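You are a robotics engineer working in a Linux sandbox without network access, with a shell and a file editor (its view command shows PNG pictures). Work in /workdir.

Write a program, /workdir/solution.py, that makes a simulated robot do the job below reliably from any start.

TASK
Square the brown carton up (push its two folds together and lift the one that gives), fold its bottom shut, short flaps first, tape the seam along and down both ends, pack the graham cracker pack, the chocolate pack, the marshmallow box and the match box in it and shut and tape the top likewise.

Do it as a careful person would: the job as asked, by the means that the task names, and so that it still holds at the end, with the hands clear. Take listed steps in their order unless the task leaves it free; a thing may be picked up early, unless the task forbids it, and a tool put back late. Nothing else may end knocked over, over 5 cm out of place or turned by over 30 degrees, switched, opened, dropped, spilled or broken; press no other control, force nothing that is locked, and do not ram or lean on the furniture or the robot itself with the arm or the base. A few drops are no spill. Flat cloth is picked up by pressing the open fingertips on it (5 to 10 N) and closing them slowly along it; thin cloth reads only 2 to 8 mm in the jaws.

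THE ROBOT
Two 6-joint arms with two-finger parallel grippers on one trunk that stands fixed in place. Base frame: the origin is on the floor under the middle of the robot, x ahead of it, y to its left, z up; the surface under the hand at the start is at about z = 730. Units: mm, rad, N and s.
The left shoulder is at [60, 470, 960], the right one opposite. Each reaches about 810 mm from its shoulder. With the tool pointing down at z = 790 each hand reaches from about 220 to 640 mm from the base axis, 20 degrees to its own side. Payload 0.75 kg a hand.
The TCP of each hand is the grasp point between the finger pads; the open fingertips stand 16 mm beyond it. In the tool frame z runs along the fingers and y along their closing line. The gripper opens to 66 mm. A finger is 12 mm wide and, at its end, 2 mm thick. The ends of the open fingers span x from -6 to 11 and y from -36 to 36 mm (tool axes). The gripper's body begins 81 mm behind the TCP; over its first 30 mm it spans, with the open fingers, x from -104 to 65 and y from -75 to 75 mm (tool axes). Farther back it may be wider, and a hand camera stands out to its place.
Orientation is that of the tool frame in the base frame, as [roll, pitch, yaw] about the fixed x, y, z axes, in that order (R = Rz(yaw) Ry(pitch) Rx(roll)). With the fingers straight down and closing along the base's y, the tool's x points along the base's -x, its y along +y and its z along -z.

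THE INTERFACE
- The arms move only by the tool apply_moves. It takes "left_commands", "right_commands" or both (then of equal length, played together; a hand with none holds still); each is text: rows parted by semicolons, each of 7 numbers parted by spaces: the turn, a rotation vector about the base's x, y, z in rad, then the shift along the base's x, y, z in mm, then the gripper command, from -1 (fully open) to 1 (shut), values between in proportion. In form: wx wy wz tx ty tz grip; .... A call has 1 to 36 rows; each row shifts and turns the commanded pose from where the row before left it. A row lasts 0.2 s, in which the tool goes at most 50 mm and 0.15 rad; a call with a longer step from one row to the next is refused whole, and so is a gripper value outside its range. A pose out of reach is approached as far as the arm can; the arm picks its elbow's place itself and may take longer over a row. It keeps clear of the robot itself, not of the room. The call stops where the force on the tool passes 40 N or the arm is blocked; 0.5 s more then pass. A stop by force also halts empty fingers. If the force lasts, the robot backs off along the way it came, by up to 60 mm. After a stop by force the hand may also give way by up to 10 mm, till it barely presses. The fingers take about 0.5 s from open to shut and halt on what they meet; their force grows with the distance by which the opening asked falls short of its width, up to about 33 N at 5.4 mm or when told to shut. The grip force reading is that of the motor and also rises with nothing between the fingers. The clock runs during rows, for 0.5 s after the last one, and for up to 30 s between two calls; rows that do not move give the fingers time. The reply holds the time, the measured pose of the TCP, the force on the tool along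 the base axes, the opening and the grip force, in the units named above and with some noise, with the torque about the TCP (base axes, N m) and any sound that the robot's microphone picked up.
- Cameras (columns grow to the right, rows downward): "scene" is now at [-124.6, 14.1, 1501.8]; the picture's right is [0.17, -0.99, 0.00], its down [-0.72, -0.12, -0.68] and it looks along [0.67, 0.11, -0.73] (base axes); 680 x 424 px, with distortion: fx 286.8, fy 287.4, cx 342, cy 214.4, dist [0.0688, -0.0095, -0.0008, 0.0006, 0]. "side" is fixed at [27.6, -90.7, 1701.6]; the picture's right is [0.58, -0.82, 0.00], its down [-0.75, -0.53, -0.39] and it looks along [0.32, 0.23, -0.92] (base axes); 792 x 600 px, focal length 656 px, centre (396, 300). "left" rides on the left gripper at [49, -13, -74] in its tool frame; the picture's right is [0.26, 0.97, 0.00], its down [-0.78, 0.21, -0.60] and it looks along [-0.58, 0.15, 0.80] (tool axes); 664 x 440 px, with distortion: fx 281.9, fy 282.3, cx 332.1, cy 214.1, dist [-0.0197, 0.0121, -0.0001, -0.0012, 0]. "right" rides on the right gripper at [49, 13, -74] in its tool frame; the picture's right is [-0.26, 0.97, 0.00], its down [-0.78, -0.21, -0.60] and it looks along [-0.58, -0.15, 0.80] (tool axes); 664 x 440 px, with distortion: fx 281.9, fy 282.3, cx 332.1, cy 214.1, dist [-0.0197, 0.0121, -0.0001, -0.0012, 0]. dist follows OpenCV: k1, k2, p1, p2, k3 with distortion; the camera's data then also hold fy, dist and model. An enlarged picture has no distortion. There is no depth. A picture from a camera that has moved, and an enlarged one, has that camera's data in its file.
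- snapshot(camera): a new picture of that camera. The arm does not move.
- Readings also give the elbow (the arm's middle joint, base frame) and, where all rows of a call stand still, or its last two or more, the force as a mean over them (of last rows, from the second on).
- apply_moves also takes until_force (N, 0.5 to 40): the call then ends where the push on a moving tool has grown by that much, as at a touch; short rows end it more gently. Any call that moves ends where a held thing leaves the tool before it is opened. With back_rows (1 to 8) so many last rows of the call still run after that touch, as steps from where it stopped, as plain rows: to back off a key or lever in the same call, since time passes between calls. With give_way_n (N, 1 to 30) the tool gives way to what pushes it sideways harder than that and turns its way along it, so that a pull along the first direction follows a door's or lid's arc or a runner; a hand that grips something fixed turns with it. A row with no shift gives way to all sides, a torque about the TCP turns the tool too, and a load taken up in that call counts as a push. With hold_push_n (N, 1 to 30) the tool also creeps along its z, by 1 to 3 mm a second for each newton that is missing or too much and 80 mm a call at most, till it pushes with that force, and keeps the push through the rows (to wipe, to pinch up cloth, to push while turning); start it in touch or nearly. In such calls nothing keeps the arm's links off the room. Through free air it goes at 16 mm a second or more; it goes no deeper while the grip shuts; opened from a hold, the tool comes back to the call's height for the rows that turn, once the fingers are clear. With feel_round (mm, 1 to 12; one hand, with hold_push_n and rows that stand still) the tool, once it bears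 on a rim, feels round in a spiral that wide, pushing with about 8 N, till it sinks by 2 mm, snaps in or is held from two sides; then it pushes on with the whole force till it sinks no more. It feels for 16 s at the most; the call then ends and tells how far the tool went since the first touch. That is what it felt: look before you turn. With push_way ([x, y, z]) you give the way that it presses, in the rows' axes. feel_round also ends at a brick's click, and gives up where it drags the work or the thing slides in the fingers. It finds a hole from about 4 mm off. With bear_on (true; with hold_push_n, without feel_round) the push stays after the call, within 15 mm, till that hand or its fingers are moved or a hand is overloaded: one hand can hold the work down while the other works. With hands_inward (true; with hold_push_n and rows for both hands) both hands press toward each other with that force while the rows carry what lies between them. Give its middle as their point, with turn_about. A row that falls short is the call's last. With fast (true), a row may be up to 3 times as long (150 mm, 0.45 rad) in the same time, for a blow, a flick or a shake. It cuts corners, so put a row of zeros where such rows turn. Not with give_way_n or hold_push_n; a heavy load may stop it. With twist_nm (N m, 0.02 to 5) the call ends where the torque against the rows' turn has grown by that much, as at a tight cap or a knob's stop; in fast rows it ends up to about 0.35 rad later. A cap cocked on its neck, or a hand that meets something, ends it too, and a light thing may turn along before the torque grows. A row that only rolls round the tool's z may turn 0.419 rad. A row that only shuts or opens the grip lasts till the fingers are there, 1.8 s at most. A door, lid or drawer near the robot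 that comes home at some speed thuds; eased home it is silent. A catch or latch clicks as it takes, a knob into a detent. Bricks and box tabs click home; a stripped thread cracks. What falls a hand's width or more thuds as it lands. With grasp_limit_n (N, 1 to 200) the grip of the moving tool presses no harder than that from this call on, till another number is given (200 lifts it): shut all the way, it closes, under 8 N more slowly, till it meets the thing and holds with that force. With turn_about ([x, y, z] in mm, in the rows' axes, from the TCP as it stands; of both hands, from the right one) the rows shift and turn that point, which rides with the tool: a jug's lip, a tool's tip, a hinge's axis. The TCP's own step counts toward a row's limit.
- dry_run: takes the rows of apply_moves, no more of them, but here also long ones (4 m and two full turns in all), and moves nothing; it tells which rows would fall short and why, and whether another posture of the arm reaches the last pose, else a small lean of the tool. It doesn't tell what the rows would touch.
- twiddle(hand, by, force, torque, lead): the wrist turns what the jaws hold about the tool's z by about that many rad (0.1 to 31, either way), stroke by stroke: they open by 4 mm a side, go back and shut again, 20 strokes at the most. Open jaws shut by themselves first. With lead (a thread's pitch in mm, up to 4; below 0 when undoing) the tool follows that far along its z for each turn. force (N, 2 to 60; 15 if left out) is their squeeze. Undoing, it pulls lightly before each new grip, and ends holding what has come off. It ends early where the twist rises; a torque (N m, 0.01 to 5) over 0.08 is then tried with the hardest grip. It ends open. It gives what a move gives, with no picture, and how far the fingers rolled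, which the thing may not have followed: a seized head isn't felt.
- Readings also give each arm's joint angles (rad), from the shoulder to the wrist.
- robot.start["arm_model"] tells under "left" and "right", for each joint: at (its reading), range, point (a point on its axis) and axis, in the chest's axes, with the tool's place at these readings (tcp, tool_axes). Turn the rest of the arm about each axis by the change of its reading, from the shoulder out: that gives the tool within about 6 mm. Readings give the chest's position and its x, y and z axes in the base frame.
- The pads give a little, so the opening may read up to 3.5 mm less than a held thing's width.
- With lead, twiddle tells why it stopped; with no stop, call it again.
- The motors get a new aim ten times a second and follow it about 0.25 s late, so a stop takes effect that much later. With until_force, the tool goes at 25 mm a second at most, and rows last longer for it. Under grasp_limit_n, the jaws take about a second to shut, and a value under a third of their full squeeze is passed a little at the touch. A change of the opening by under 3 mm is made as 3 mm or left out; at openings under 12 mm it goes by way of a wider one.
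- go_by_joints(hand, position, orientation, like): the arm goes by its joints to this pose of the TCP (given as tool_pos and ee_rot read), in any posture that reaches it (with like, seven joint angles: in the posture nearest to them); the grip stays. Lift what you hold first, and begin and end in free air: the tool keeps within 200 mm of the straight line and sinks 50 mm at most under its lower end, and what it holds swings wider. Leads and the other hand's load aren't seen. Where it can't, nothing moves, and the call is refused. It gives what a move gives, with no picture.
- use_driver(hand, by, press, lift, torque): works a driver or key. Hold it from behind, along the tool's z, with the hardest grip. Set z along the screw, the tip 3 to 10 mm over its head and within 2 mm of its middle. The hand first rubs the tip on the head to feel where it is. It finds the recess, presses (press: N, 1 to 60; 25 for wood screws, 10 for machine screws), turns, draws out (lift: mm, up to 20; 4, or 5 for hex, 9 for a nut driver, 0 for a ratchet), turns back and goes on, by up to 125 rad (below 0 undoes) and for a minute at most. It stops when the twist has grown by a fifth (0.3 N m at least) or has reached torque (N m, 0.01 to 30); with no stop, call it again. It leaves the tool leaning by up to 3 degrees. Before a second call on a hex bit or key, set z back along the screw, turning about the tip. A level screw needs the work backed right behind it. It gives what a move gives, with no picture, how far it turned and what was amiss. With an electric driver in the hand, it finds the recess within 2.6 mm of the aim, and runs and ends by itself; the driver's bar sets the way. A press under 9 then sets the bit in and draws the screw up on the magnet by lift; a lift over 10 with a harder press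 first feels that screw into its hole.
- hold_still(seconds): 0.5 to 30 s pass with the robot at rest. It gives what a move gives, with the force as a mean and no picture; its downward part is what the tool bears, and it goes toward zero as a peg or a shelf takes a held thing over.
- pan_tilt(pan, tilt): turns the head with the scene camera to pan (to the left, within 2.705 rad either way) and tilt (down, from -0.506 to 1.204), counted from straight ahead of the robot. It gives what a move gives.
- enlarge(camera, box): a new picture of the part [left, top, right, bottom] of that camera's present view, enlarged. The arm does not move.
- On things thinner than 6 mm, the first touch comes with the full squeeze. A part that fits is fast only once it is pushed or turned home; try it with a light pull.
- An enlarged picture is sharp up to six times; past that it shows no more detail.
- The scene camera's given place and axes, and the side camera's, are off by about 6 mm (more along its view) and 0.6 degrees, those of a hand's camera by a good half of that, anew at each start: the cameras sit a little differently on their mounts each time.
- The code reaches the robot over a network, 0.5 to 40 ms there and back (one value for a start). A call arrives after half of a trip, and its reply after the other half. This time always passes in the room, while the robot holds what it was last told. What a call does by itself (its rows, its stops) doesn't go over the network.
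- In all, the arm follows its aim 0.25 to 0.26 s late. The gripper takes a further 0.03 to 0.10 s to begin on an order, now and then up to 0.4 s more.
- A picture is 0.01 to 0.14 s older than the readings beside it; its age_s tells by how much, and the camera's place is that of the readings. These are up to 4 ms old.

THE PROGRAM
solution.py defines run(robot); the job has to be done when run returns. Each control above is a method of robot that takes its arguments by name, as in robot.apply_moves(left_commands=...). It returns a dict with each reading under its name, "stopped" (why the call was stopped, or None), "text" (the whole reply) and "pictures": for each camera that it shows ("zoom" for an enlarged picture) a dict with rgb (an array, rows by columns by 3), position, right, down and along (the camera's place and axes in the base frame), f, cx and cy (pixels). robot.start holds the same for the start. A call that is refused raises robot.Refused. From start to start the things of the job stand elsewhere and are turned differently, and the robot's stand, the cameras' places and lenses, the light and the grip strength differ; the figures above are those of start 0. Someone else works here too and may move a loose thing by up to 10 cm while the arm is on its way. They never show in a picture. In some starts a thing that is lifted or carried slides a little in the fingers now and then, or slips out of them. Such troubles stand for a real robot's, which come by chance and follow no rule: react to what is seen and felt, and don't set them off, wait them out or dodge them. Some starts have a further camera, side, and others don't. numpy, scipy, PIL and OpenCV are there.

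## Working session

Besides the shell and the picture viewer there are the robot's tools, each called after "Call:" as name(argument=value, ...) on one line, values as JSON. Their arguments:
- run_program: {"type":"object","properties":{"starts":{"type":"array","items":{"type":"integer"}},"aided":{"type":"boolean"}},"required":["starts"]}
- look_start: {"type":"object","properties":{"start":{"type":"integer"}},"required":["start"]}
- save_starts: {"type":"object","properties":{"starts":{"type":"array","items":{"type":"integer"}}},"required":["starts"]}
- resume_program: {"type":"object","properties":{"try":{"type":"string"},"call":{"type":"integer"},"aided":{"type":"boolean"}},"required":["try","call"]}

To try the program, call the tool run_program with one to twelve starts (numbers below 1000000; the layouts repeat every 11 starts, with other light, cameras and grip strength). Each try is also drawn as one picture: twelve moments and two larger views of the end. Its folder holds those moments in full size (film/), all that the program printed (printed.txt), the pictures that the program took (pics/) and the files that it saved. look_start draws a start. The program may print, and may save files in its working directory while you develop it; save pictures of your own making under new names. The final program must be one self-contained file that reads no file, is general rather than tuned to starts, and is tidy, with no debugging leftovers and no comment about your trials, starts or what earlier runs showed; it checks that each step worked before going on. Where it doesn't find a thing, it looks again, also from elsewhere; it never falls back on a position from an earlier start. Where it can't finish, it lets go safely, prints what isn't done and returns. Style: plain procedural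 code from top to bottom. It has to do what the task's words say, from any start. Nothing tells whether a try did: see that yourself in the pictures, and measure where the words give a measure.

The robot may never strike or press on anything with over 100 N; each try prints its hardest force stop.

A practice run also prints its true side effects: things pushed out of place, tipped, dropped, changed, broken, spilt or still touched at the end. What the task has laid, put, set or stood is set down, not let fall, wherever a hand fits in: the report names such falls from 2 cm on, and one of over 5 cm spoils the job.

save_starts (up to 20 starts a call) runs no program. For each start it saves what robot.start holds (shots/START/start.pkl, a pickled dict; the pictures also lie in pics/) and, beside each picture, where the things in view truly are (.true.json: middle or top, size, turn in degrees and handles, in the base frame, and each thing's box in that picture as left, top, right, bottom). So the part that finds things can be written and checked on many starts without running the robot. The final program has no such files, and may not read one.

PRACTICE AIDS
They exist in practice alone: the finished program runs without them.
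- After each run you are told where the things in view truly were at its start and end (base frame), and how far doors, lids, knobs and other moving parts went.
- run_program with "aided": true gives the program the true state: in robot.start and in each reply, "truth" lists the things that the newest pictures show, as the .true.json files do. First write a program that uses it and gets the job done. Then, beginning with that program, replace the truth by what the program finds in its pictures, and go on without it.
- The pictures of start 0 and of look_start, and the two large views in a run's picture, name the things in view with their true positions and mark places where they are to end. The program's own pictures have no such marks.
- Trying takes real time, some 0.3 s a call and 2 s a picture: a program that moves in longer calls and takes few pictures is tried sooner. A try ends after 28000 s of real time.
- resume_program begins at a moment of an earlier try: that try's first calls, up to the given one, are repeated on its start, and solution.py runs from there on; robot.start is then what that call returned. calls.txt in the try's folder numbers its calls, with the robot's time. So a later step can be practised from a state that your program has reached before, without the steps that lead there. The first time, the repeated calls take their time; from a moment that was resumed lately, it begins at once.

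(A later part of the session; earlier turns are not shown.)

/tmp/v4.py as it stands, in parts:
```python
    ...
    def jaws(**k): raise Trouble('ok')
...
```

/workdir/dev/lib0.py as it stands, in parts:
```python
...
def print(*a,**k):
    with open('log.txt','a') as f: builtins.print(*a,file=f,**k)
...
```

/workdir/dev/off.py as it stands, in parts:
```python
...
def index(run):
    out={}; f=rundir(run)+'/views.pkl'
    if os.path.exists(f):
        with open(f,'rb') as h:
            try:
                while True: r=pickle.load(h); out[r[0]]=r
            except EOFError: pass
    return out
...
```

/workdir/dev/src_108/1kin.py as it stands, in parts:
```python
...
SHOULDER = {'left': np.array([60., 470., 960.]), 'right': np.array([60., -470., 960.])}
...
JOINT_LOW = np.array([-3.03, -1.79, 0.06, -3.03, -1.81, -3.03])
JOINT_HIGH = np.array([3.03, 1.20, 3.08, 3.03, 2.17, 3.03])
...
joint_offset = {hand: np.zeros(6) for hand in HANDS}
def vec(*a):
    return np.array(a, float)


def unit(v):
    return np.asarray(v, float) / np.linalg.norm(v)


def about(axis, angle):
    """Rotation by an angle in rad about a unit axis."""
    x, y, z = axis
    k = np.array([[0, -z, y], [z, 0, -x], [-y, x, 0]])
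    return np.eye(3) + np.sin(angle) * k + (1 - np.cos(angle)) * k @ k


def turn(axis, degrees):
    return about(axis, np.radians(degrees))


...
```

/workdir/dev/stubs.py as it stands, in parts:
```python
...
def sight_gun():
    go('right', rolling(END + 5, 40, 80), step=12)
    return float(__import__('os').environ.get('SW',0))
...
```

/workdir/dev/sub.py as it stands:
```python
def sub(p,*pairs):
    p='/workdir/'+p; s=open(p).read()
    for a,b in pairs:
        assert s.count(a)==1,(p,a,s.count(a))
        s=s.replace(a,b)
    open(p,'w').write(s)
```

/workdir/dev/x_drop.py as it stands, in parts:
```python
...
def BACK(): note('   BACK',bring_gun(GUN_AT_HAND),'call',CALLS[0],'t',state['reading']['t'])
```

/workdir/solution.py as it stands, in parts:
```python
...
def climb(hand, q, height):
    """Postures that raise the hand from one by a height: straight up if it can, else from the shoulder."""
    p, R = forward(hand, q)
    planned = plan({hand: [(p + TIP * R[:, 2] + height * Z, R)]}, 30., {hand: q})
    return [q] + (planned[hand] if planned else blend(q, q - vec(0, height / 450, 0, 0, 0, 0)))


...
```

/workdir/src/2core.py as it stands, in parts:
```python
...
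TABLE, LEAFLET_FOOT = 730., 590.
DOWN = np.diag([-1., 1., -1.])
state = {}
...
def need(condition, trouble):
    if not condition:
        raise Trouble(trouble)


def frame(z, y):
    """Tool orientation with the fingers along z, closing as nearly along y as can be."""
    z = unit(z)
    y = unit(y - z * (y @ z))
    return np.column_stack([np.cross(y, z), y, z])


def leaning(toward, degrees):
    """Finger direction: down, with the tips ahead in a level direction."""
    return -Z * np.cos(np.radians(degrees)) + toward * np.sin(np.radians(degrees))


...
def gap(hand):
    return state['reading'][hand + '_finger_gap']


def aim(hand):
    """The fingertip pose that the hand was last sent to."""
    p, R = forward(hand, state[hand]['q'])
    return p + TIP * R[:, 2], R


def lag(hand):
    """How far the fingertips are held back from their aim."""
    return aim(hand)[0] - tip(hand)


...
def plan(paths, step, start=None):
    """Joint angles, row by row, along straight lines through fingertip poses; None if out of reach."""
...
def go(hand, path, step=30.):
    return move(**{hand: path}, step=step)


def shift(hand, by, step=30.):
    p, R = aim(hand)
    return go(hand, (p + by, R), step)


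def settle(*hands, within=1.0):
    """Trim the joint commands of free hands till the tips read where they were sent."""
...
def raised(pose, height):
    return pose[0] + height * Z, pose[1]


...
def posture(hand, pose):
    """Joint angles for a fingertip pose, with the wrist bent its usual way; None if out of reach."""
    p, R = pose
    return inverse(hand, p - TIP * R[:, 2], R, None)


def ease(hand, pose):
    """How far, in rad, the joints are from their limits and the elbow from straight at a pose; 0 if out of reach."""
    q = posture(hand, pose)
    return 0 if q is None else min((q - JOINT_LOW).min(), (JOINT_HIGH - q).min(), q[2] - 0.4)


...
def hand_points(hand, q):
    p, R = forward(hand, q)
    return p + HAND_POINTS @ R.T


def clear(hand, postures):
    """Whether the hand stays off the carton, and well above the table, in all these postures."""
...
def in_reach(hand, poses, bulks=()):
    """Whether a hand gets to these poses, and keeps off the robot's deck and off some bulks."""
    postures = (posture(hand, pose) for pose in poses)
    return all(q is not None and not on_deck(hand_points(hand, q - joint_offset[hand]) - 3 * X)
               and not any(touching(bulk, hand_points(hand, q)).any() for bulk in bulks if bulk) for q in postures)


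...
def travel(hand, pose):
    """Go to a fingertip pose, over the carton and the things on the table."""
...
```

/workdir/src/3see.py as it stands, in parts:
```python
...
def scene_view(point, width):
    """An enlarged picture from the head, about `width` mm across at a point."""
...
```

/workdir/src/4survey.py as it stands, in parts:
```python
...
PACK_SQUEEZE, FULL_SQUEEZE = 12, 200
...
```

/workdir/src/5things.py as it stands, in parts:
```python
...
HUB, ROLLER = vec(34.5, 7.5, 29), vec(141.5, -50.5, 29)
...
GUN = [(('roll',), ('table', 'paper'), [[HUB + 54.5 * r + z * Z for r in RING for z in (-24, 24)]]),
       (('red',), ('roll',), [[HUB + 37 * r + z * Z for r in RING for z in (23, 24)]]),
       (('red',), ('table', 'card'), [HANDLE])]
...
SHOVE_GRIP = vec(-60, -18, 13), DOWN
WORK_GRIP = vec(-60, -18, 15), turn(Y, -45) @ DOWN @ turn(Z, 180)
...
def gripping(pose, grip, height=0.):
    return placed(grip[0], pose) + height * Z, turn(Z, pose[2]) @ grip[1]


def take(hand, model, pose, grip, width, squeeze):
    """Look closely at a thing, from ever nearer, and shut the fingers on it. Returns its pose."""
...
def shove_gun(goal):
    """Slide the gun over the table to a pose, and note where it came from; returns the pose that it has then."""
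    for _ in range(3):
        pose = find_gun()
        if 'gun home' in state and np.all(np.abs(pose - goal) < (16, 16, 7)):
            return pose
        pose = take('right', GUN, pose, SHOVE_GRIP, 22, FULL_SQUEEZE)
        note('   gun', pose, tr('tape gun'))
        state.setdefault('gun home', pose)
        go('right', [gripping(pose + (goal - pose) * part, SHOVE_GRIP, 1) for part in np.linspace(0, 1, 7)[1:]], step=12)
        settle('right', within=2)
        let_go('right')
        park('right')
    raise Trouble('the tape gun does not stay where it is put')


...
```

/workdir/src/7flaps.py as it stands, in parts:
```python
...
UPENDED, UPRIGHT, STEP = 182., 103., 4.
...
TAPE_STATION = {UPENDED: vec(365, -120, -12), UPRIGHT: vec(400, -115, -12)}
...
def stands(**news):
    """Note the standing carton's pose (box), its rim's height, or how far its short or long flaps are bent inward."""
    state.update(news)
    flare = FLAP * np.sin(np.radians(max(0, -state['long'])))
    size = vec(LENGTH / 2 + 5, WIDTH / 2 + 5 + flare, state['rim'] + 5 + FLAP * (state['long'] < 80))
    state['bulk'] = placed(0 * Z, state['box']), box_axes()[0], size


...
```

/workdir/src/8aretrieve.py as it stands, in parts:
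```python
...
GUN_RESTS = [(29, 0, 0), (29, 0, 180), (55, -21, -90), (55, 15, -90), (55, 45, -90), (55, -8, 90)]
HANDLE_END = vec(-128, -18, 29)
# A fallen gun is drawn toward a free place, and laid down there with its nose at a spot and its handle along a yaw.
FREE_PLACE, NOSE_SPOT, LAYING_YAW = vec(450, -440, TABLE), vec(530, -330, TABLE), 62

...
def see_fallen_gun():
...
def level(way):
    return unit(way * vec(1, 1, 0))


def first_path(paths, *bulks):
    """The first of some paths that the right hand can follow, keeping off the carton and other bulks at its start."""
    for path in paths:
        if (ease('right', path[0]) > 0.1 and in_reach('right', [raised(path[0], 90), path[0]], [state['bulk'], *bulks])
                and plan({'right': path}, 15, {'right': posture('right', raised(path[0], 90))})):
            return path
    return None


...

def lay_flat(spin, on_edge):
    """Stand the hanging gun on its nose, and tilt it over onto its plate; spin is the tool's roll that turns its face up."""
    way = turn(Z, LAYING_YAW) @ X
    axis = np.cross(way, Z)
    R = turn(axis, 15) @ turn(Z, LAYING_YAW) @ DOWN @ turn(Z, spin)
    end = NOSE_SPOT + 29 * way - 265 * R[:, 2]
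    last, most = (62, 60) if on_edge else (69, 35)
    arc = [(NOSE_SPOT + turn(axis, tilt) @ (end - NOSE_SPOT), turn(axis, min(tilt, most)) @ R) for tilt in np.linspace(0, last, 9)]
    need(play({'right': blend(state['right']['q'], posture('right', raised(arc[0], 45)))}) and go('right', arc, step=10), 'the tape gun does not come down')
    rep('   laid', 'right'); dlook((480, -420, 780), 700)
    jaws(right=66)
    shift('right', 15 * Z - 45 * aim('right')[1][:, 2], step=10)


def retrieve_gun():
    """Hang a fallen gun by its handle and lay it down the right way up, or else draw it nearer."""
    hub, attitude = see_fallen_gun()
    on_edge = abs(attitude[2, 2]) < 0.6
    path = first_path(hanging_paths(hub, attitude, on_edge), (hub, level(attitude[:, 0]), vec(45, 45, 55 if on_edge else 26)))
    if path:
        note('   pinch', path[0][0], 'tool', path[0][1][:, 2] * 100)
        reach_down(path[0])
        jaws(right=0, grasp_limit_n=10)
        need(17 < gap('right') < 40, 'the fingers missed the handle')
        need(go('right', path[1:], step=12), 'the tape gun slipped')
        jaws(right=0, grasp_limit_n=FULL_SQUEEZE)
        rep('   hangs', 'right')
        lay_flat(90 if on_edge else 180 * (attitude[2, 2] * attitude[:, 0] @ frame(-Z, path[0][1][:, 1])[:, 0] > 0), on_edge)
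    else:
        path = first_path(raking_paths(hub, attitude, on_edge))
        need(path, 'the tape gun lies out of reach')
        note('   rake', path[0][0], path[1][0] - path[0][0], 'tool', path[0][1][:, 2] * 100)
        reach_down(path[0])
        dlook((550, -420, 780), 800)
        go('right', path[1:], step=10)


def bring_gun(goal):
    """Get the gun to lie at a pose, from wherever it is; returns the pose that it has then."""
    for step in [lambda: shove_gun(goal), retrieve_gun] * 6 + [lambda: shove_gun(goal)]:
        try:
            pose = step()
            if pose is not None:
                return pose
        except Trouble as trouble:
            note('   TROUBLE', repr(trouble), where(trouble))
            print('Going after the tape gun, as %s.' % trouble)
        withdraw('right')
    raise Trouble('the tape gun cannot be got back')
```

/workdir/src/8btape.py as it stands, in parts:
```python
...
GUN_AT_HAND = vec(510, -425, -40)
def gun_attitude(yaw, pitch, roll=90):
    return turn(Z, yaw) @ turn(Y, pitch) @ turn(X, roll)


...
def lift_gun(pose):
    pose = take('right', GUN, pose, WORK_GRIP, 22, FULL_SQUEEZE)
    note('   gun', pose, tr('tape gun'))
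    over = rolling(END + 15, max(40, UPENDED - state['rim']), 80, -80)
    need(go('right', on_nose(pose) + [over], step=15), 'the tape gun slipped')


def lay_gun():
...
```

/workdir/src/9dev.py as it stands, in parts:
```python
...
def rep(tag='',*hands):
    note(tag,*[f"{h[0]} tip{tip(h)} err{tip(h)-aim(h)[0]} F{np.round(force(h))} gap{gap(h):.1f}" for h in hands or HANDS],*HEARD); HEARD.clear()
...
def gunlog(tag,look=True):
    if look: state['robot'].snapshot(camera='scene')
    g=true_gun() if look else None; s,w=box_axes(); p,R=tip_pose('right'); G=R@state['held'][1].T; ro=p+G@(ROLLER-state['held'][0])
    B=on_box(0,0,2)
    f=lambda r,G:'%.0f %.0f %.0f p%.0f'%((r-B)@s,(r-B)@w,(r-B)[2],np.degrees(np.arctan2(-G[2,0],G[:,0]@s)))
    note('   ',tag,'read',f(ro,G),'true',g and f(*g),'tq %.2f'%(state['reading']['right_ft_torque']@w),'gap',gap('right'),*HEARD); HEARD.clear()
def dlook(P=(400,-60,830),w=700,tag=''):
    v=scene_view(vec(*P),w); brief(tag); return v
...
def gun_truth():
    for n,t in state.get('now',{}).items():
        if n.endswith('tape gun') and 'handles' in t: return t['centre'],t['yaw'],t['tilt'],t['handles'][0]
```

```bash
cd /workdir && cp -r src dev/src_111 && python3 - <<'E'
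s=open('src/8aretrieve.py').read()
a=s.index('def first_path'); b=s.index('def lay_flat'); c=s.index('def retrieve_gun'); d=s.index('def bring_gun')
mid='''def backed(pose, by):
    return pose[0] - by * pose[1][:, 2], pose[1]


def first_path(paths, *bulks):
    """The first of some paths that the right hand can follow; at its start it keeps off the table, the carton and other bulks."""
    for path in paths:
        above = raised(backed(path[0], 45), 55)
        if (ease('right', path[0]) > 0.1 and in_reach('right', [above, path[0]], [state['bulk'], *bulks])
                and clear('right', [posture('right', above)]) and hand_points('right', posture('right', path[0]))[:, 2].min() > TABLE + 4
                and plan({'right': path}, 15, {'right': posture('right', above)})):
            return path
    return None


def pinch_gun(pose):
    """Take a light hold of a part of the gun, about which it can swing."""
    travel('right', raised(backed(pose, 45), 55))
    go('right', backed(pose, 45))
    settle('right')
    need(go('right', pose, step=6) and lag('right') @ pose[1][:, 2] < 8, 'the fingers came down on something')
    jaws(right=0, grasp_limit_n=10)
    rep('   pinch', 'right'); dlook((550, -350, 780), 800)
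    need(14 < gap('right') < 42, 'the fingers missed the tape gun')


def hanging_paths(hub, attitude, on_edge):
    """Paths from a pinch on the handle's end to where the gun hangs over the free place."""
    way, end = level(attitude[:, 0]), hub + attitude @ (HANDLE_END - HUB)
    end[2] = max(end[2] - 18, TABLE + 6)
    swing = about(Z, -np.arctan2(*(end - SHOULDER['right'])[1::-1]))
    for closing in [attitude[:, 2]] if on_edge else [attitude[:, 1], -attitude[:, 1]]:
        lifted = [(FREE_PLACE + 325 * Z, swing @ frame(leaning(way, lean), closing)) for lean in (0, -15, 0)]
        for lean in (0, 15, -15, 30, -30):
            yield [(end, frame(leaning(way, lean), closing))] + lifted


def towing_paths(hub, attitude):
    """Paths from a pinch on the roller that draw the gun out past the carton; the fingers come more upright on the way."""
    roller = hub + attitude @ (ROLLER - HUB)
    last = vec(*TOW_SPOT, roller[2])
    places = [roller, roller + (last - roller) * vec(0.2, 0.6, 0), last]
    grips = [attitude @ turn(Z, aside - 17) @ turn(Y, tilt - 90) @ turn(Z, flip)
             for aside in range(-60, 61, 15) for tilt in range(-140, 141, 10) for flip in (0, 180)]
    for R in sorted((R for R in grips if R[2, 2] < -0.5), key=lambda R: abs(R[2, 2] + 0.75) + abs(R[:, 1] @ attitude @ unit(ROLLER - 29 * Z))):
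        attitudes = [frame(R[:, 2] - more * (Z - R[2, 1] * R[:, 1]), R[:, 1]) for more in (0, 0.3, 1)]
        yield [(place + 18 * tool[:, 2], tool) for place, tool in zip(places, attitudes)]


'''
ret='''def retrieve_gun():
    """Hang a fallen gun by its handle and lay it down the right way up, or else tow it to where that can be done."""
    hub, attitude = see_fallen_gun()
    on_edge = abs(attitude[2, 2]) < 0.6
    roll = hub, level(attitude[:, 0]), vec(45, 45, 55 if on_edge else 26)
    hanging = first_path(hanging_paths(hub, attitude, on_edge), roll)
    path = hanging or first_path(towing_paths(hub, attitude))
    need(path, 'the tape gun lies out of reach')
    note('   hang' if hanging else '   tow', path[0][0], 'tool', path[0][1][:, 2] * 100)
    pinch_gun(path[0])
    need(go('right', path[1:], step=12), 'the tape gun slipped')
    rep('   there', 'right')
    if hanging:
        jaws(right=0, grasp_limit_n=FULL_SQUEEZE)
        lay_flat(90 if on_edge else 180 * (attitude[2, 2] * attitude[:, 0] @ frame(-Z, path[0][1][:, 1])[:, 0] > 0), on_edge)
    jaws(right=66)
    go('right', raised(backed(aim('right'), 45), 15), step=10)


'''
s=s[:a]+mid+s[b:c]+ret+s[d:]
s=s.replace('''    jaws(right=66)
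    shift('right', 15 * Z - 45 * aim('right')[1][:, 2], step=10)
''','')
s=s.replace('''# A fallen gun is drawn toward a free place, and laid down there with its nose at a spot and its handle along a yaw.
FREE_PLACE, NOSE_SPOT, LAYING_YAW = vec(450, -440, TABLE), vec(530, -330, TABLE), 62''','''# A fallen gun is towed by its roller to one spot, hung over a free place, and laid down with its nose at another spot.
TOW_SPOT, FREE_PLACE, NOSE_SPOT, LAYING_YAW = (470, -570), vec(450, -440, TABLE), vec(530, -330, TABLE), 62''')
open('src/8aretrieve.py','w').write(s)
E
cat > /tmp/k6.py <<'E'
exec(open('/workdir/dev/off.py').read())
import re,time
def note(*a): pass
seen=set()
for f in sorted(glob.glob('runs/109_*/log.txt')+glob.glob('runs/110_*/log.txt')+glob.glob('runs/111_*/log.txt')):
    for m in re.finditer(r'   fit \[.*?\] \[(.*?)\].*call (\d+)',open(f).read()):
        b=np.array(m[1].split(),float); key=tuple(np.round(b[:2]/40))+(round(b[3]%360/30),round(b[5]/90))
        if key in seen: continue
        seen.add(key); hub,att=b[:3],gun_attitude(*b[3:]); e=abs(att[2,2])<.6; out=[]
        for rimh in (UPENDED,UPRIGHT):
            stands(box=TAPE_STATION[rimh],rim=rimh,short=90,long=90); t=time.time()
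            p=first_path(hanging_paths(hub,att,e),(hub,level(att[:,0]),vec(45,45,55 if e else 26)))
            r=first_path(towing_paths(hub,att))
            out.append(('HANG' if p else '----')+(' tow '+str(np.round(r[0][1][:,2]*100))+' a%.0f'%np.degrees(np.arcsin(r[0][1][:,1]@att@unit(ROLLER-29*Z))) if r else ' NONE')+' %.0fs'%(time.time()-t))
        print(f[5:16],np.round(b[:2]),round(b[3]%360),round(b[4]),round(b[5]),' | '.join(out))
E
python3 -W ignore /tmp/k6.py
```

```text
110_start0/ [ 534. -485.] 151 1 182 HANG tow [-63.  10. -77.] a-3 0s | HANG tow [-63.  10. -77.] a-3 0s
110_start0/ [ 633. -283.] 202 -20 -89 ---- tow [ 66.  45. -59.] a3 0s | ---- tow [ 66.  45. -59.] a3 0s
110_start0/ [ 663. -271.] 196 -24 -89 ---- tow [ 73.  20. -65.] a-3 0s | ---- tow [ 73.  20. -65.] a-3 0s
110_start0/ [ 663. -275.] 185 -22 -91 ---- tow [ 70.  42. -59.] a3 0s | ---- tow [ 70.  42. -59.] a3 0s
110_start0/ [ 658. -272.] 184 -25 -89 ---- tow [ 72.  22. -66.] a-3 0s | ---- tow [ 72.  22. -66.] a-3 0s
110_start1/ [ 616. -312.] 165 -21 -89 ---- tow [ 63.  18. -76.] a-12 0s | ---- tow [ 70. -37. -61.] a-3 0s
110_start1/ [ 616. -312.] 165 -22 -90 ---- tow [ 62.  19. -76.] a12 0s | ---- tow [ 70. -36. -62.] a-3 0s
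110_start1/ [ 582. -345.] 170 -24 -94 ---- tow [ 59.  27. -76.] a12 0s | ---- tow [ 70. -28. -66.] a-3 0s
110_start10 [ 618. -268.] 197 -3 -90 ---- tow [ 72.  40. -57.] a12 0s | ---- tow [ 72.  40. -57.] a12 0s
110_start10 [ 627. -249.] 206 -6 -90 ---- tow [ 70.  35. -62.] a12 0s | ---- tow [ 70.  35. -62.] a12 0s
110_start10 [ 645. -248.] 227 -24 -90 ---- tow [ 52.  55. -65.] a3 0s | ---- tow [ 52.  55. -65.] a3 0s
110_start10 [ 662. -227.] 237 -22 -92 ---- tow [ 42.  66. -63.] a3 0s | ---- tow [ 42.  66. -63.] a3 0s
110_start3/ [ 550. -395.] 184 -2 178 ---- tow [-63. -20. -75.] a3 0s | ---- tow [-63. -20. -75.] a3 0s
110_start3/ [ 527. -405.] 184 0 180 ---- tow [-60. -24. -76.] a-3 0s | ---- tow [-60. -24. -76.] a-3 0s
110_start4/ [ 536. -481.] 193 -2 177 ---- tow [-59. -29. -75.] a3 0s | ---- tow [-59. -29. -75.] a3 0s
110_start4/ [ 543. -490.] 192 -1 179 ---- tow [-57. -30. -76.] a3 0s | ---- tow [-57. -30. -76.] a3 0s
110_start4/ [ 549. -502.] 190 2 183 HANG tow [ 60.  26. -75.] a3 0s | HANG tow [ 60.  26. -75.] a3 0s
110_start4/ [ 514. -408.] 203 -2 178 ---- tow [-52. -40. -75.] a3 0s | ---- tow [-52. -40. -75.] a3 0s
110_start5/ [ 541. -389.] 160 -4 181 HANG tow [-69.   4. -72.] a-3 0s | HANG tow [-69.   4. -72.] a-3 0s
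110_start5/ [ 515. -318.] 84 0 -1 HANG tow [ 26.  59. -76.] a-3 0s | HANG tow [ 10.  64. -76.] a-18 0s
110_start6/ [ 580. -339.] 137 -25 -91 ---- tow [ 69.   5. -72.] a12 0s | ---- tow [ 55. -50. -67.] a-3 0s
110_start6/ [ 573. -332.] 134 -24 -91 ---- tow [ 64.  27. -72.] a27 0s | ---- tow [ 53. -54. -66.] a-3 0s
110_start6/ [ 574. -348.] 140 -24 -93 ---- tow [ 64.  -6. -76.] a12 0s | ---- tow [ 59. -47. -66.] a3 0s
110_start6/ [ 533. -369.] 140 3 177 HANG NONE 0s | HANG NONE 0s
110_start6/ [ 538. -119.] 243 0 -2 ---- NONE 0s | ---- NONE 0s
110_start6/ [ 557. -158.] 254 0 -1 ---- NONE 0s | ---- tow [ 14.  48. -86.] a-18 0s
110_start6/ [ 570. -206.] 259 0 -4 ---- tow [ 26.  58. -77.] a-3 0s | ---- tow [ 26.  58. -77.] a-3 0s
110_start6/ [ 562. -218.] 254 1 -1 ---- tow [ 34.  55. -76.] a-3 0s | ---- tow [ 34.  55. -76.] a-3 0s
110_start8/ [ 551. -430.] 195 -3 178 ---- tow [-59. -32. -74.] a3 0s | ---- tow [-59. -32. -74.] a3 0s
110_start8/ [ 539. -429.] 193 -1 179 ---- tow [-57. -31. -76.] a3 0s | ---- tow [-57. -31. -76.] a3 0s
110_start9/ [ 622. -281.] 228 22 -90 ---- tow [ 52.  56. -64.] a-42 0s | ---- tow [ 52.  56. -64.] a-42 0s
110_start9/ [ 606. -296.] 248 59 -89 HANG NONE 0s | HANG NONE 0s
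110_start9/ [ 503. -344.] 347 -23 -93 HANG tow [-27.  70. -66.] a12 0s | HANG tow [-27.  70. -66.] a12 0s
110_start9/ [ 499. -342.] 345 -24 -91 HANG tow [-25.  72. -64.] a12 0s | HANG tow [-25.  72. -64.] a12 0s
110_start9/ [ 525. -337.] 338 -18 -91 ---- tow [ -9.  86. -51.] a12 0s | ---- tow [ -9.  86. -51.] a12 0s
111_start0/ [ 513. -474.] 321 -8 92 HANG NONE 0s | HANG NONE 0s
111_start0/ [ 591. -198.] 271 0 178 ---- tow [ 54. -29. -79.] a42 0s | ---- tow [ 54. -29. -79.] a42 0s
111_start1/ [ 607. -393.] 116 -2 180 HANG tow [-45.  50. -74.] a3 0s | HANG tow [-45.  50. -74.] a3 0s
111_start1/ [ 592. -201.] 234 2 1 ---- tow [-57.  26. -78.] a-57 0s | ---- tow [ 27.  60. -75.] a-33 0s
111_start2/ [ 622. -304.] 171 -22 -90 ---- tow [ 60.  26. -76.] a12 0s | ---- tow [ 72. -29. -63.] a-3 0s
111_start2/ [ 606. -421.] 186 -23 -89 ---- tow [ 73.  25. -64.] a3 0s | ---- tow [ 73.  25. -64.] a3 0s
111_start2/ [ 600. -417.] 185 -23 -91 ---- tow [ 74.  24. -63.] a3 0s | ---- tow [ 74.  24. -63.] a3 0s
111_start2/ [ 614. -538.] 193 -20 -90 ---- tow [ 78.  19. -59.] a-3 0s | ---- tow [ 78.  19. -59.] a-3 0s
111_start2/ [ 593. -402.] 172 1 0 ---- tow [-57.  27. -78.] a-3 0s | ---- tow [ 60. -28. -75.] a-3 0s
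111_start2/ [ 458. -443.] 173 -1 1 HANG tow [-60.  25. -76.] a-3 0s | HANG tow [-60.  25. -76.] a-3 0s
111_start3/ [ 618. -147.] 217 1 -1 ---- NONE 0s | ---- NONE 0s
111_start3/ [ 470. -133.] 245 -34 -90 ---- NONE 0s | ---- tow [ -6.  68. -73.] a3 0s
111_start3/ [ 450. -159.] 244 -29 -91 ---- NONE 0s | ---- tow [ 30.  63. -72.] a3 0s
111_start3/ [ 462. -175.] 250 -29 -91 ---- NONE 0s | ---- tow [ 23.  65. -72.] a3 0s
111_start4/ [ 620. -254.] 137 0 0 ---- tow [ -1.  64. -77.] a27 0s | ---- NONE 0s
111_start5/ [ 648. -222.] 269 -20 -91 ---- tow [  0.  80. -60.] a3 0s | ---- tow [  0.  80. -60.] a3 0s
111_start5/ [ 642. -218.] 266 -21 -91 ---- tow [  4.  79. -62.] a3 0s | ---- tow [  4.  79. -62.] a3 0s
111_start6/ [ 564. -211.] 260 -22 -89 ---- tow [ 14.  76. -63.] a-3 0s | ---- tow [ 14.  76. -63.] a-3 0s
111_start6/ [ 523. -238.] 244 -20 -91 ---- tow [ 34.  72. -61.] a3 0s | ---- tow [ 34.  72. -61.] a3 0s
111_start8/ [ 428. -364.] 324 1 182 ---- tow [ 61. -18. -77.] a3 0s | HANG tow [ 61. -18. -77.] a3 0s
111_start8/ [ 438. -357.] 314 0 180 ---- tow [ 56. -30. -77.] a3 0s | ---- tow [ 56. -30. -77.] a3 0s
111_start8/ [ 600. -317.] 342 -2 182 ---- NONE 0s | ---- NONE 0s
111_start9/ [ 580. -163.] 274 -28 -89 ---- tow [ -5.  70. -71.] a3 0s | ---- tow [ -5.  70. -71.] a3 0s
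111_start9/ [ 588. -168.] 285 -22 -88 ---- tow [ -2.  78. -62.] a-3 0s | ---- tow [ -2.  78. -62.] a-3 0s
111_start9/ [ 576. -156.] 273 -30 -89 ---- tow [ -2.  68. -73.] a3 0s | ---- tow [ -2.  68. -73.] a3 0s
111_start9/ [ 503. -212.] 245 -23 -91 ---- tow [ 32.  69. -64.] a-3 0s | ---- tow [ 32.  69. -64.] a-3 0s
111_start9/ [ 499. -215.] 244 -25 -91 ---- tow [ 32.  67. -67.] a3 0s | ---- tow [ 32.  67. -67.] a3 0s
```

```bash
cd /workdir && python3 - <<'E'
s=open('src/8aretrieve.py').read()
a=s.index('def towing_paths'); b=s.index('def lay_flat')
s=s[:a]+'''def towing_paths(hub, attitude):
    """Paths from a pinch on the roller or on the handle's neck that draw the gun out past the carton, toward the free place."""
    on_roller = [turn(Z, aside - 17) @ turn(Y, tilt) for aside in range(-60, 61, 15) for tilt in range(0, 360, 10)]
    on_neck = [turn(X, roll) @ turn(Y, tilt) for roll in range(0, 360, 90) for tilt in range(-50, 51, 10)]
    for spot, depth, grips in ((ROLLER, 18, on_roller), (HANDLE_NECK, 10, on_neck)):
        start, end = (hub + attitude @ (point - HUB) for point in (spot, HANDLE_END))
        last = np.r_[np.clip((start + FREE_PLACE - end)[:2], (320, -590), (600, -350)), start[2]]
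        tools = [attitude @ grip @ turn(Z, flip) for grip in grips for flip in (0, 180) if grip[0, 2] < 0.8]
        for R in sorted((R for R in tools if R[2, 2] < -0.5), key=lambda R: abs(R[2, 2] + 0.75) + abs(R[:, 1] @ unit(start - hub))):
            # The fingers come more upright on the way.
            attitudes = [frame(R[:, 2] - more * (Z - R[2, 1] * R[:, 1]), R[:, 1]) for more in (0, 0.3, 1)]
            yield [(start + (last - start) * part + depth * tool[:, 2], tool) for part, tool in zip((0, vec(0.2, 0.6, 0), 1), attitudes)]


'''+s[b:]
s=s.replace("HANDLE_END = vec(-128, -18, 29)","HANDLE_END, HANDLE_NECK = vec(-128, -18, 29), vec(-65, -18, 29)")
s=s.replace('''# A fallen gun is towed by its roller to one spot, hung over a free place, and laid down with its nose at another spot.
TOW_SPOT, FREE_PLACE, NOSE_SPOT, LAYING_YAW = (470, -570), vec''','''# A fallen gun is hung over a free place, and laid down there with its nose at a spot and its handle along a yaw.
FREE_PLACE, NOSE_SPOT, LAYING_YAW = vec''')
s=s.replace("first_path(towing_paths(hub, attitude))","first_path(towing_paths(hub, attitude), roll)")
open('src/8aretrieve.py','w').write(s)
E
cat > /tmp/k6.py <<'E'
exec(open('/workdir/dev/off.py').read())
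import re,time
def note(*a): pass
seen=set(); n=0
for f in sorted(glob.glob('runs/109_*/log.txt')+glob.glob('runs/110_*/log.txt')+glob.glob('runs/111_*/log.txt')):
    for m in re.finditer(r'   fit \[.*?\] \[(.*?)\].*call (\d+)',open(f).read()):
        b=np.array(m[1].split(),float); key=tuple(np.round(b[:2]/50))+(round(b[3]%360/30),round(b[5]/90))
        if key in seen: continue
        seen.add(key); att=gun_attitude(*b[3:]); e=abs(att[2,2])<.6; out=[]
        for rimh in (UPENDED,UPRIGHT):
            stands(box=TAPE_STATION[rimh],rim=rimh,short=90,long=90); hub=b[:3].copy(); o=''
            for _ in range(3):
                roll=(hub,level(att[:,0]),vec(45,45,55 if e else 26))
                if first_path(hanging_paths(hub,att,e),roll): o+='H'; break
                r=first_path(towing_paths(hub,att),roll)
                if not r: o+='NONE'; break
                o+='N' if (r[0][0]-hub)@att[:,0]<0 else 'R'; hub=hub+(r[-1][0]-r[0][0])*vec(1,1,0)
            out.append(o)
        n+=1
        if any(not o.endswith('H') or len(o)>2 or 'N' in o for o in out): print(f[5:16],np.round(b[:2]),round(b[3]%360),round(b[4]),round(b[5]),' | '.join(out),hub)
print(n)
E
python3 -W ignore /tmp/k6.py
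```

```text
110_start0/ [ 663. -275.] 185 -22 -91 RRR | RRR [ 397.4 -457.3  781.8]
110_start0/ [ 664. -277.] 182 -23 -89 RRR | RRR [ 395.4 -444.5  785.2]
110_start0/ [ 679. -277.] 183 -24 -89 RRR | RRR [ 394.4 -452.2  785.8]
110_start6/ [ 538. -119.] 243 0 -2 NONE | NONE [ 537.5 -118.9  760.8]
110_start6/ [ 557. -158.] 254 0 -1 NONE | RH [ 428.3 -507.3  756.1]
111_start2/ [ 606. -421.] 186 -23 -89 RRR | RRR [ 395.3 -455.1  784.2]
111_start2/ [ 614. -538.] 193 -20 -90 RRR | RRR [ 400.3 -479.9  775.7]
111_start3/ [ 618. -147.] 217 1 -1 NONE | NONE [ 618.4 -146.8  756.9]
111_start3/ [ 470. -133.] 245 -34 -90 NONE | RH [ 390.6 -540.9  782.4]
111_start3/ [ 479. -137.] 252 -35 -91 NONE | RH [ 408.6 -537.7  780.7]
111_start3/ [ 462. -175.] 250 -29 -91 NONE | RH [ 401.3 -529.1  789.5]
111_start4/ [ 620. -254.] 137 0 0 RH | NONE [ 620.4 -254.   759.8]
111_start8/ [ 600. -317.] 342 -2 182 NONE | NONE [ 600.1 -317.4  756.1]
51
```

```bash
cd /workdir && cat > /tmp/k7.py <<'E'
exec(open('/workdir/dev/off.py').read())
stands(box=TAPE_STATION[UPENDED],rim=UPENDED,short=90,long=90)
way = turn(Z, LAYING_YAW) @ X; axis = np.cross(way, Z)
for spin,edge in ((0,0),(180,0),(90,1),(-90,1)):
    R = turn(axis, 15) @ turn(Z, LAYING_YAW) @ DOWN @ turn(Z, spin)
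    end = NOSE_SPOT + 29 * way - 265 * R[:, 2]; last, most = (62, 60) if edge else (69, 35)
    arc = [(NOSE_SPOT + turn(axis, tilt) @ (end - NOSE_SPOT), turn(axis, min(tilt, most)) @ R) for tilt in np.linspace(0, last, 9)]
    path=arc+[(arc[-1][0]+15*Z-45*arc[-1][1][:,2],arc[-1][1])]
    Q=np.array(plan({'right':path},10,{'right':posture('right',raised(arc[0],45))})['right'])
    print(spin,arc[0][0],arc[-1][0],'margin %.2f'%min((Q-JOINT_LOW).min(),(JOINT_HIGH-Q).min()),'low %.0f'%(min(hand_points('right',q)[:,2].min() for q in Q)-TABLE),Q[0],Q[-1])
hub,att=vec(397,-457,782),gun_attitude(185,-22,-90)
for p in hanging_paths(hub,att,True): print(p[0][0],ease('right',p[0]),posture('right',p[0]),[posture('right',x) for x in p[1:2]])
E
python3 -W ignore /tmp/k7.py
```

```text
0 [ 511.4 -365.   986. ] [ 411.2 -553.5  784.8] margin 0.47 low 55 [ 0.1  0.2  1.4  0.2  1.4 -1. ] [-0.8  0.4  2.   0.9  1.2 -2.5]
180 [ 511.4 -365.   986. ] [ 411.2 -553.5  784.8] margin 0.65 low 50 [0.1 0.2 1.4 0.2 1.4 2.2] [-0.8  0.4  2.   0.9  1.2  0.7]
90 [ 511.4 -365.   986. ] [ 415.2 -546.   815.2] margin 0.47 low 40 [0.1 0.2 1.4 0.2 1.4 0.6] [-0.9  0.7  2.   1.1  1.5 -1.1]Traceback (most recent call last):
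  File "/tmp/k7.py", line 9, in <module>
    Q=np.array(plan({'right':path},10,{'right':posture('right',raised(arc[0],45))})['right'])
               ~~~~~~~~~~~~~~~~~~~~~~~~~~~~~~~~~~~~~~~~~~~~~~~~~~~~~~~~~~~~~~~~~~~~^^^^^^^^^
TypeError: 'NoneType' object is not subscriptable
```

```bash
cd /workdir && cat > /tmp/k7.py <<'E'
exec(open('/workdir/dev/off.py').read())
stands(box=TAPE_STATION[UPENDED],rim=UPENDED,short=90,long=90)
for roll,pitch in ((-90,-22),(90,-8),(180,0),(0,0)):
  o=''
  for yaw in range(0,360,10):
    att=gun_attitude(yaw,pitch,roll); e=abs(roll)==90
    hub=vec(500,-420,TABLE+(55 if e else 29))-(att@(HANDLE_END-HUB))*vec(1,1,0)
    o+='H' if first_path(hanging_paths(hub,att,e),(hub,level(att[:,0]),vec(45,45,55 if e else 26))) else '.'
  print(roll,o)
E
python3 -W ignore /tmp/k7.py
```

```text
-90 HHHHHHHHHHHHHHHHHH..HHHHHHHHHHHHHHHH
90 ..HHHHHHHHHHHHHHHHHHHHHHHHHHHHHHHHHH
180 HHHHHHHHHHHHHHHHHHHHHHHHHHHHHHHHHHHH
0 HHHHHHHHHHHHHHHHHHHHHHHHHHHHHHHHHHHH
```

```bash
cd /workdir && python3 - <<'E'
exec(open('dev/sub.py').read())
sub('src/8aretrieve.py',
("    for closing in [attitude[:, 2]] if on_edge else [attitude[:, 1], -attitude[:, 1]]:","    for closing in [turn(Z, skew) @ attitude[:, 2] for skew in (0, 14, -14)] if on_edge else [attitude[:, 1], -attitude[:, 1]]:"),
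("""                and clear('right', [posture('right', above)]) and hand_points('right', posture('right', path[0]))[:, 2].min() > TABLE + 4
""","""                and hand_points('right', posture('right', path[0]))[:, 2].min() > TABLE + 4
                and clear('right', climb('right', posture('right', above), 70)[-1:])
"""))
sub('src/5things.py',
("        pose = take('right', GUN, pose, SHOVE_GRIP, 22, FULL_SQUEEZE)\n","        need(in_reach('right', [gripping(pose, SHOVE_GRIP)], [state.get('bulk')]), 'the tape gun lies where it cannot be slid')\n        pose = take('right', GUN, pose, SHOVE_GRIP, 22, FULL_SQUEEZE)\n"))
E
python3 -W ignore /tmp/k7.py; python3 -W ignore /tmp/k6.py; cat dev/x_drop.py; cat dev/build.py; head -c 600 runs/110_start0/solution.py >/dev/null; grep -n "^STEPS" runs/110_start0/solution.py | cut -c1-400; grep "^==" runs/110_start0/log.txt
```

```text
-90 HHHHHHHHHHHHHHHHHHHHHHHHHHHHHHHHHHHH
90 HHHHHHHHHHHHHHHHHHHHHHHHHHHHHHHHHHHH
180 HHHHHHHHHHHHHHHHHHHHHHHHHHHHHHHHHHHH
0 HHHHHHHHHHHHHHHHHHHHHHHHHHHHHHHHHHHH
110_start6/ [ 538. -119.] 243 0 -2 NONE | NONE [ 537.5 -118.9  760.8]
110_start6/ [ 557. -158.] 254 0 -1 NONE | RH [ 428.3 -507.3  756.1]
111_start3/ [ 618. -147.] 217 1 -1 NONE | NONE [ 618.4 -146.8  756.9]
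111_start3/ [ 470. -133.] 245 -34 -90 NONE | RH [ 390.6 -540.9  782.4]
111_start3/ [ 479. -137.] 252 -35 -91 NONE | RH [ 408.6 -537.7  780.7]
111_start3/ [ 462. -175.] 250 -29 -91 NONE | RH [ 401.3 -529.1  789.5]
111_start4/ [ 620. -254.] 137 0 0 RH | NONE [ 620.4 -254.   759.8]
111_start8/ [ 600. -317.] 342 -2 182 NONE | NONE [ 600.1 -317.4  756.1]
51

def PRETEND():
    insist(shove_gun,GUN_DOCK); stands(box=TAPE_STATION[UPENDED]+vec(10,0,0),rim=UPENDED,short=90,long=90)
def DROP(frac=None):
    rng=np.random.default_rng(int(abs(joint_offset['left'][3])*1e7)+CALLS[0])
    frac=rng.uniform(0,1) if frac is None else frac
    pose=take('right',GUN,bring_gun(GUN_AT_HAND),WORK_GRIP,22,FULL_SQUEEZE); state.update(held=WORK_GRIP,track=0)
    poses=on_nose(pose)
    if go('right',poses[:-2],step=15):
        pl=plan({'right':poses[-2:]+[rolling(END+15,max(40,UPENDED-state['rim']),80,-80)]},15)['right']
        n=1+int(frac*(len(pl)-1)); ok=play({'right':pl[:n]})
        note('DROP at row',n,'of',len(pl),ok); gunlog('before drop',False)
    jaws(right=66); state['robot'].hold_still(seconds=1.5)
    withdraw('right'); scene_view(vec(560,-380,TABLE),1100); note('   REST',gun_truth(),'call',CALLS[0])
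def BACK(): note('   BACK',bring_gun(GUN_AT_HAND),'call',CALLS[0],'t',state['reading']['t'])
#!/usr/bin/env python3
# build.py [-r RUN CHECKPOINT] [-x extra.py] [-k] step step ...
import sys,glob,pickle,base64,zlib,py_compile,os
os.chdir('/workdir'); a=sys.argv[1:]; res='None'; extra=''; bye=True
while a and a[0][0]=='-':
    if a[0]=='-r':
        run=glob.glob(f'runs/{a[1]}*')[0]; b=open(f'{run}/cp_{a[2]}.pkl','rb').read(); res=repr(base64.b64encode(zlib.compress(b)).decode()); print('resume',run[5:],'call',pickle.loads(b)[0]); a=a[3:]
    elif a[0]=='-x': extra+=open(a[1]).read(); a=a[2:]
    elif a[0]=='-k': bye=False; a=a[1:]
if len(a)==1 and ':' in a[0]:
    allsteps=open('dev/steps.txt').read().split(); i,j=a[0].split(':'); a=allsteps[allsteps.index(i) if i else 0:allsteps.index(j)+1 if j else None]
open('solution.py','w').write(''.join(open(f).read() for f in sorted(glob.glob('src/*.py')))+extra+f'\nSTEPS={a!r}\nBYE={bye}\nRESUME={res}\n')
py_compile.compile('solution.py',doraise=True)
2036:STEPS=['survey', 'PRETEND', 'DROP', 'BACK', 'DROP()', 'BACK()', 'DROP(*[])', 'BACK(*[])']
== survey call 2 t 1.5
== PRETEND call 55 t 114.6
== DROP call 82 t 156.8
== BACK call 133 t 233.8
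== DROP() call 218 t 356.1
== BACK() call 255 t 403.5
== DROP(*[]) call 280 t 430.4
== BACK(*[]) call 307 t 475.7
```

```bash
cd /workdir && python3 - <<'E'
exec(open('dev/sub.py').read())
sub('src/8aretrieve.py',
("for roll in range(0, 360, 90) for tilt in range(-50, 51, 10)]","for roll in range(0, 360, 30) for tilt in range(-50, 51, 10)]"),
("""        for R in sorted((R for R in tools if R[2, 2] < -0.5), key=lambda R: abs(R[2, 2] + 0.75) + abs(R[:, 1] @ unit(start - hub))):
            # The fingers come more upright on the way.
""","""        # Best are fingers that slant and close level and across the gun; they come more upright on the way.
        tools.sort(key=lambda R: abs(R[2, 2] + 0.75) + abs(R[2, 1]) / 2 + abs(R[:, 1] @ unit(start - hub)))
        for R in (R for R in tools if R[2, 2] < -0.5):
"""))
E
python3 -W ignore /tmp/k6.py
cat > dev/x_cycle.py <<'E'

# harness: drop the gun again and again beside the folded carton
SLIP={}
_play=play
def play(planned,tries=3):
    names=[f.name for f in traceback.extract_stack()]
    if SLIP and list(planned)==['right'] and SLIP['in'] in names and len(planned['right'])>=SLIP['least'] and 15<gap('right')<30 and 'take' not in names:
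        pl=planned['right']; a,b=SLIP['part']; n=max(1,int(len(pl)*(a+(b-a)*SLIP['u']))); what=SLIP['in']; SLIP.clear()
        _play({'right':pl[:n]}); note('SLIP in',what,'row',n,'of',len(pl)); gunlog('slip',False)
        jaws(right=66); state['robot'].hold_still(seconds=1.0); state['halted']='slip'
        return False
    return _play(planned,tries)
def CYCLES(n=4):
    rng=np.random.default_rng(int(abs(joint_offset['left'][3])*1e7)+CALLS[0])
    kinds=[('lift_gun',20,(0.35,0.7)),('lift_gun',20,(0.5,0.85)),('lift_gun',20,(0.7,1)),('lift_gun',20,(0.7,1)),('sight_gun',3,(0,1))]
    pose=bring_gun(GUN_AT_HAND)
    for _ in range(n):
        k=kinds[rng.integers(len(kinds))]; SLIP.update({'in':k[0],'least':k[1],'part':k[2],'u':rng.uniform()})
        state.update(held=WORK_GRIP,track=0)
        try:
            try: lift_gun(pose); sight_gun()
            finally: lay_gun()
        except Trouble as t: note('   TROUBLE',repr(t))
        SLIP.clear(); scene_view(vec(560,-300,TABLE),1100); note('   REST',gun_truth(),'call',CALLS[0])
        pose=bring_gun(GUN_AT_HAND); note('   BACK',pose,'call',CALLS[0],'t',state['reading']['t'])
E
cat dev/steps.txt; python3 dev/build.py -x dev/x_cycle.py survey make_room 'insist(square)' 'insist(stand_up)' 'insist(fold_flaps)' CYCLES && cat dev/mock.py | head -50
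```

```text
110_start6/ [ 538. -119.] 243 0 -2 NONE | NONE [ 537.5 -118.9  760.8]
110_start6/ [ 557. -158.] 254 0 -1 NONE | RH [ 428.3 -507.3  756.1]
111_start3/ [ 618. -147.] 217 1 -1 NONE | NONE [ 618.4 -146.8  756.9]
111_start3/ [ 470. -133.] 245 -34 -90 NONE | RH [ 390.6 -540.9  782.4]
111_start3/ [ 479. -137.] 252 -35 -91 NONE | RH [ 408.6 -537.7  780.7]
111_start3/ [ 462. -175.] 250 -29 -91 NONE | RH [ 401.3 -529.1  789.5]
111_start4/ [ 620. -254.] 137 0 0 RH | NONE [ 620.4 -254.   759.8]
111_start8/ [ 600. -317.] 342 -2 182 NONE | NONE [ 600.1 -317.4  756.1]
51
survey make_room insist(square) insist(stand_up) insist(fold_flaps) tape_seam turn_over pack insist(*[fold_flaps]) tape_seam(*[]) tidy_up
import sys,pickle,json,glob,os,numpy as np,traceback
os.makedirs('/tmp/mock',exist_ok=True); os.chdir('/tmp/mock')
def one(st):
    if os.path.exists('log.txt'): os.remove('log.txt')
    G={}; exec(compile(open('/workdir/solution.py').read(),'solution.py','exec'),G)
    start=pickle.load(open(f'/workdir/shots/{st}/start.pkl','rb')); T={}
    for f in glob.glob(f'/workdir/shots/{st}/pics/*.true.json'):
        for t in json.load(open(f))['things']: T[t['name']]=t
    GUN={2:(470,-415,5),4:(535,-439,-3),5:(438,-366,33),7:(480,-440,5),8:(414,-388,-8),9:(420,-400,10),10:(474,-416,10)}
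    if 'red tape gun' not in T: g=GUN[st]; T['red tape gun']=dict(name='red tape gun',centre=[g[0],g[1],759],yaw=g[2],tilt=0)
    start['truth']=list(T.values())
    class Rb:
        class Refused(Exception): pass
        def __init__(s): s.start=start; s.r=dict(start); s.r['stopped']=None; s.r['text']=''; s.n=0
        def put(s,h):
            q=G['state'][h]['q']-G['joint_offset'][h]; p,R=G['forward'](h,q)
            s.r[h+'_tool_pos']=list(p); s.r[h+'_ee_rot']=list(G['Rotation'].from_matrix(R).as_euler('xyz'))
            s.r[h+'_joint angles']=list(np.insert(q*G['JOINT_SIGN'][h],2,0)); s.r[h+'_finger_gap']=G['state'][h]['gap']
        def apply_moves(s,**k):
            s.n+=1
            for h in('left','right'):
                if h+'_commands' in k:
                    A=np.array([[float(x) for x in r.split()] for r in k[h+'_commands'].split(';')])
                    if np.linalg.norm(A[:,3:6],axis=1).max()>50 or np.linalg.norm(A[:,:3],axis=1).max()>.15: print('ROW TOO LONG')
                s.put(h)
            s.r['t']=round(s.r['t']+.5+.2*len(A),1); return dict(s.r)
        def enlarge(s,camera,box):
            assert box[2]>box[0] and box[3]>box[1] and min(box)>=0,box
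            return {'pictures':{'zoom':start['pictures'][camera]},'truth':start['truth']}
        def snapshot(s,camera): return {'pictures':{camera:start['pictures'][camera]},'truth':start['truth']}
        def __getattr__(s,n): return lambda **k: dict(s.r,pictures=None)
    rb=Rb()
    if G['RESUME']:
        _,d,jo,_,_=pickle.loads(G['zlib'].decompress(G['base64'].b64decode(G['RESUME']))); G['state'].update(d); G['joint_offset'].update(jo); rb.put('left'); rb.put('right'); start.update(rb.r)
    G['T']=T; exec(open('/workdir/dev/stubs.py').read(),G)
    G['run'](rb); L=open('log.txt').read()
    print(st,[l for l in L.split('\n') if l.startswith('FAILED')] or 'ok',rb.n,'moves',rb.r['t'],'s')
    if 'v' in sys.argv: print(L)
    print('   tight:',*[f'{k[0]}/{k[1]} r{v[0]:.0f} j{v[1]:.2f} d{v[2]:.0f};' for k,v in G['REACH'].items() if (v[0]>585 or v[1]<.15 or v[2]<15) and k[0]!='survey'])
for a in sys.argv[1:]:
    if a=='all': [one(s) for s in range(11)]
    elif a not in 'vq': one(int(a))
```

```bash
cd /workdir && cat > /tmp/k8.py <<'E'
exec(open('/workdir/dev/off.py').read())
from collections import Counter
for b,rimh in (((620,-254,759,137,0,0),UPRIGHT),((600,-317,756,342,-2,182),UPRIGHT),((538,-119,760,243,0,0),UPRIGHT),((618,-147,757,217,0,0),UPRIGHT)):
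    stands(box=TAPE_STATION[rimh],rim=rimh,short=90,long=90); hub=vec(*b[:3]); att=gun_attitude(*b[3:]); roll=(hub,level(att[:,0]),vec(45,45,26)); C=Counter()
    for path in towing_paths(hub,att):
        above = raised(backed(path[0], 45), 55); k='N' if (path[0][0]-hub)@att[:,0]<0 else 'R'
        C[k,'ease' if ease('right',path[0])<=.1 else 'above' if not in_reach('right',[above]) else 'carton' if not in_reach('right',[above,path[0]],[state['bulk']]) else 'roll' if not in_reach('right',[above,path[0]],[roll]) else 'table' if hand_points('right', posture('right', path[0]))[:, 2].min() <= TABLE + 4 else 'clear' if not clear('right', climb('right', posture('right', above), 70)[-1:]) else 'plan' if not plan({'right': path}, 15, {'right': posture('right', above)}) else 'ok']+=1
    print(b,dict(C))
E
python3 -W ignore /tmp/k8.py
```

```text
(620, -254, 759, 137, 0, 0) {('R', 'ease'): 176, ('R', 'carton'): 40, ('N', 'ease'): 58, ('N', 'roll'): 10}
(600, -317, 756, 342, -2, 182) {('R', 'ease'): 205, ('R', 'roll'): 11, ('N', 'carton'): 35, ('N', 'ease'): 31, ('N', 'roll'): 5, ('N', 'above'): 2, ('N', 'table'): 1}
(538, -119, 760, 243, 0, 0) {('R', 'ease'): 43, ('R', 'carton'): 173, ('N', 'carton'): 9, ('N', 'ease'): 59}
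(618, -147, 757, 217, 0, 0) {('R', 'ease'): 77, ('R', 'carton'): 139, ('N', 'ease'): 68}
```

```bash
cd /workdir && sed -i 's/vec(45, 45, 55 if on_edge else 26)/vec(36, 36, 46 if on_edge else 14)/' src/8aretrieve.py && sed -i 's/vec(45,45,55 if e else 26)/vec(36,36,46 if e else 14)/' /tmp/k6.py && python3 -W ignore /tmp/k6.py; python3 dev/build.py : && python3 -W ignore dev/mock.py 8 && python3 dev/build.py -x dev/x_cycle.py survey make_room 'insist(square)' 'insist(stand_up)' 'insist(fold_flaps)' CYCLES
```

```text
110_start6/ [ 538. -119.] 243 0 -2 NONE | NONE [ 537.5 -118.9  760.8]
110_start6/ [ 557. -158.] 254 0 -1 NONE | RH [ 428.3 -507.3  756.1]
111_start3/ [ 618. -147.] 217 1 -1 NONE | NONE [ 618.4 -146.8  756.9]
111_start3/ [ 470. -133.] 245 -34 -90 NONE | RH [ 390.6 -540.9  782.4]
111_start3/ [ 479. -137.] 252 -35 -91 NONE | RH [ 408.6 -537.7  780.7]
111_start3/ [ 462. -175.] 250 -29 -91 NONE | RH [ 401.3 -529.1  789.5]
111_start4/ [ 620. -254.] 137 0 0 RH | NONE [ 620.4 -254.   759.8]
111_start8/ [ 600. -317.] 342 -2 182 NH | NH [ 597.7 -515.7  756.1]
51
8 ["FAILED TypeError('see_carton() takes 2 positional arguments but 3 were given') on_end:1768 < tip_over:1777 < insist:704 < turn_over:1842 < <module>:1"] 190 moves 497.0 s
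   tight: fold_short/r r588 j0.29 d208;
```

```bash
cd /workdir && grep -n "def see_carton" dev/stubs.py && sed -i 's/def see_carton(shapes, *height)/def see_carton(shapes,height,merit=None)/' dev/stubs.py && grep -n "def see_carton" dev/stubs.py; python3 dev/build.py : && python3 -W ignore dev/mock.py 8 && python3 dev/build.py -x dev/x_cycle.py survey make_room 'insist(square)' 'insist(stand_up)' 'insist(fold_flaps)' CYCLES; tail -4 solution.py
```

```text
60:def see_carton(shapes,height):
60:def see_carton(shapes,height,merit=None):
8 ok 448 moves 1032.0 s
   tight: fold_short/r r588 j0.27 d204; set_upright/r r589 j0.24 d15; carry/l r594 j0.14 d38; stow/l r594 j0.15 d85;

STEPS=['survey', 'make_room', 'insist(square)', 'insist(stand_up)', 'insist(fold_flaps)', 'CYCLES']
BYE=True
RESUME=None
```

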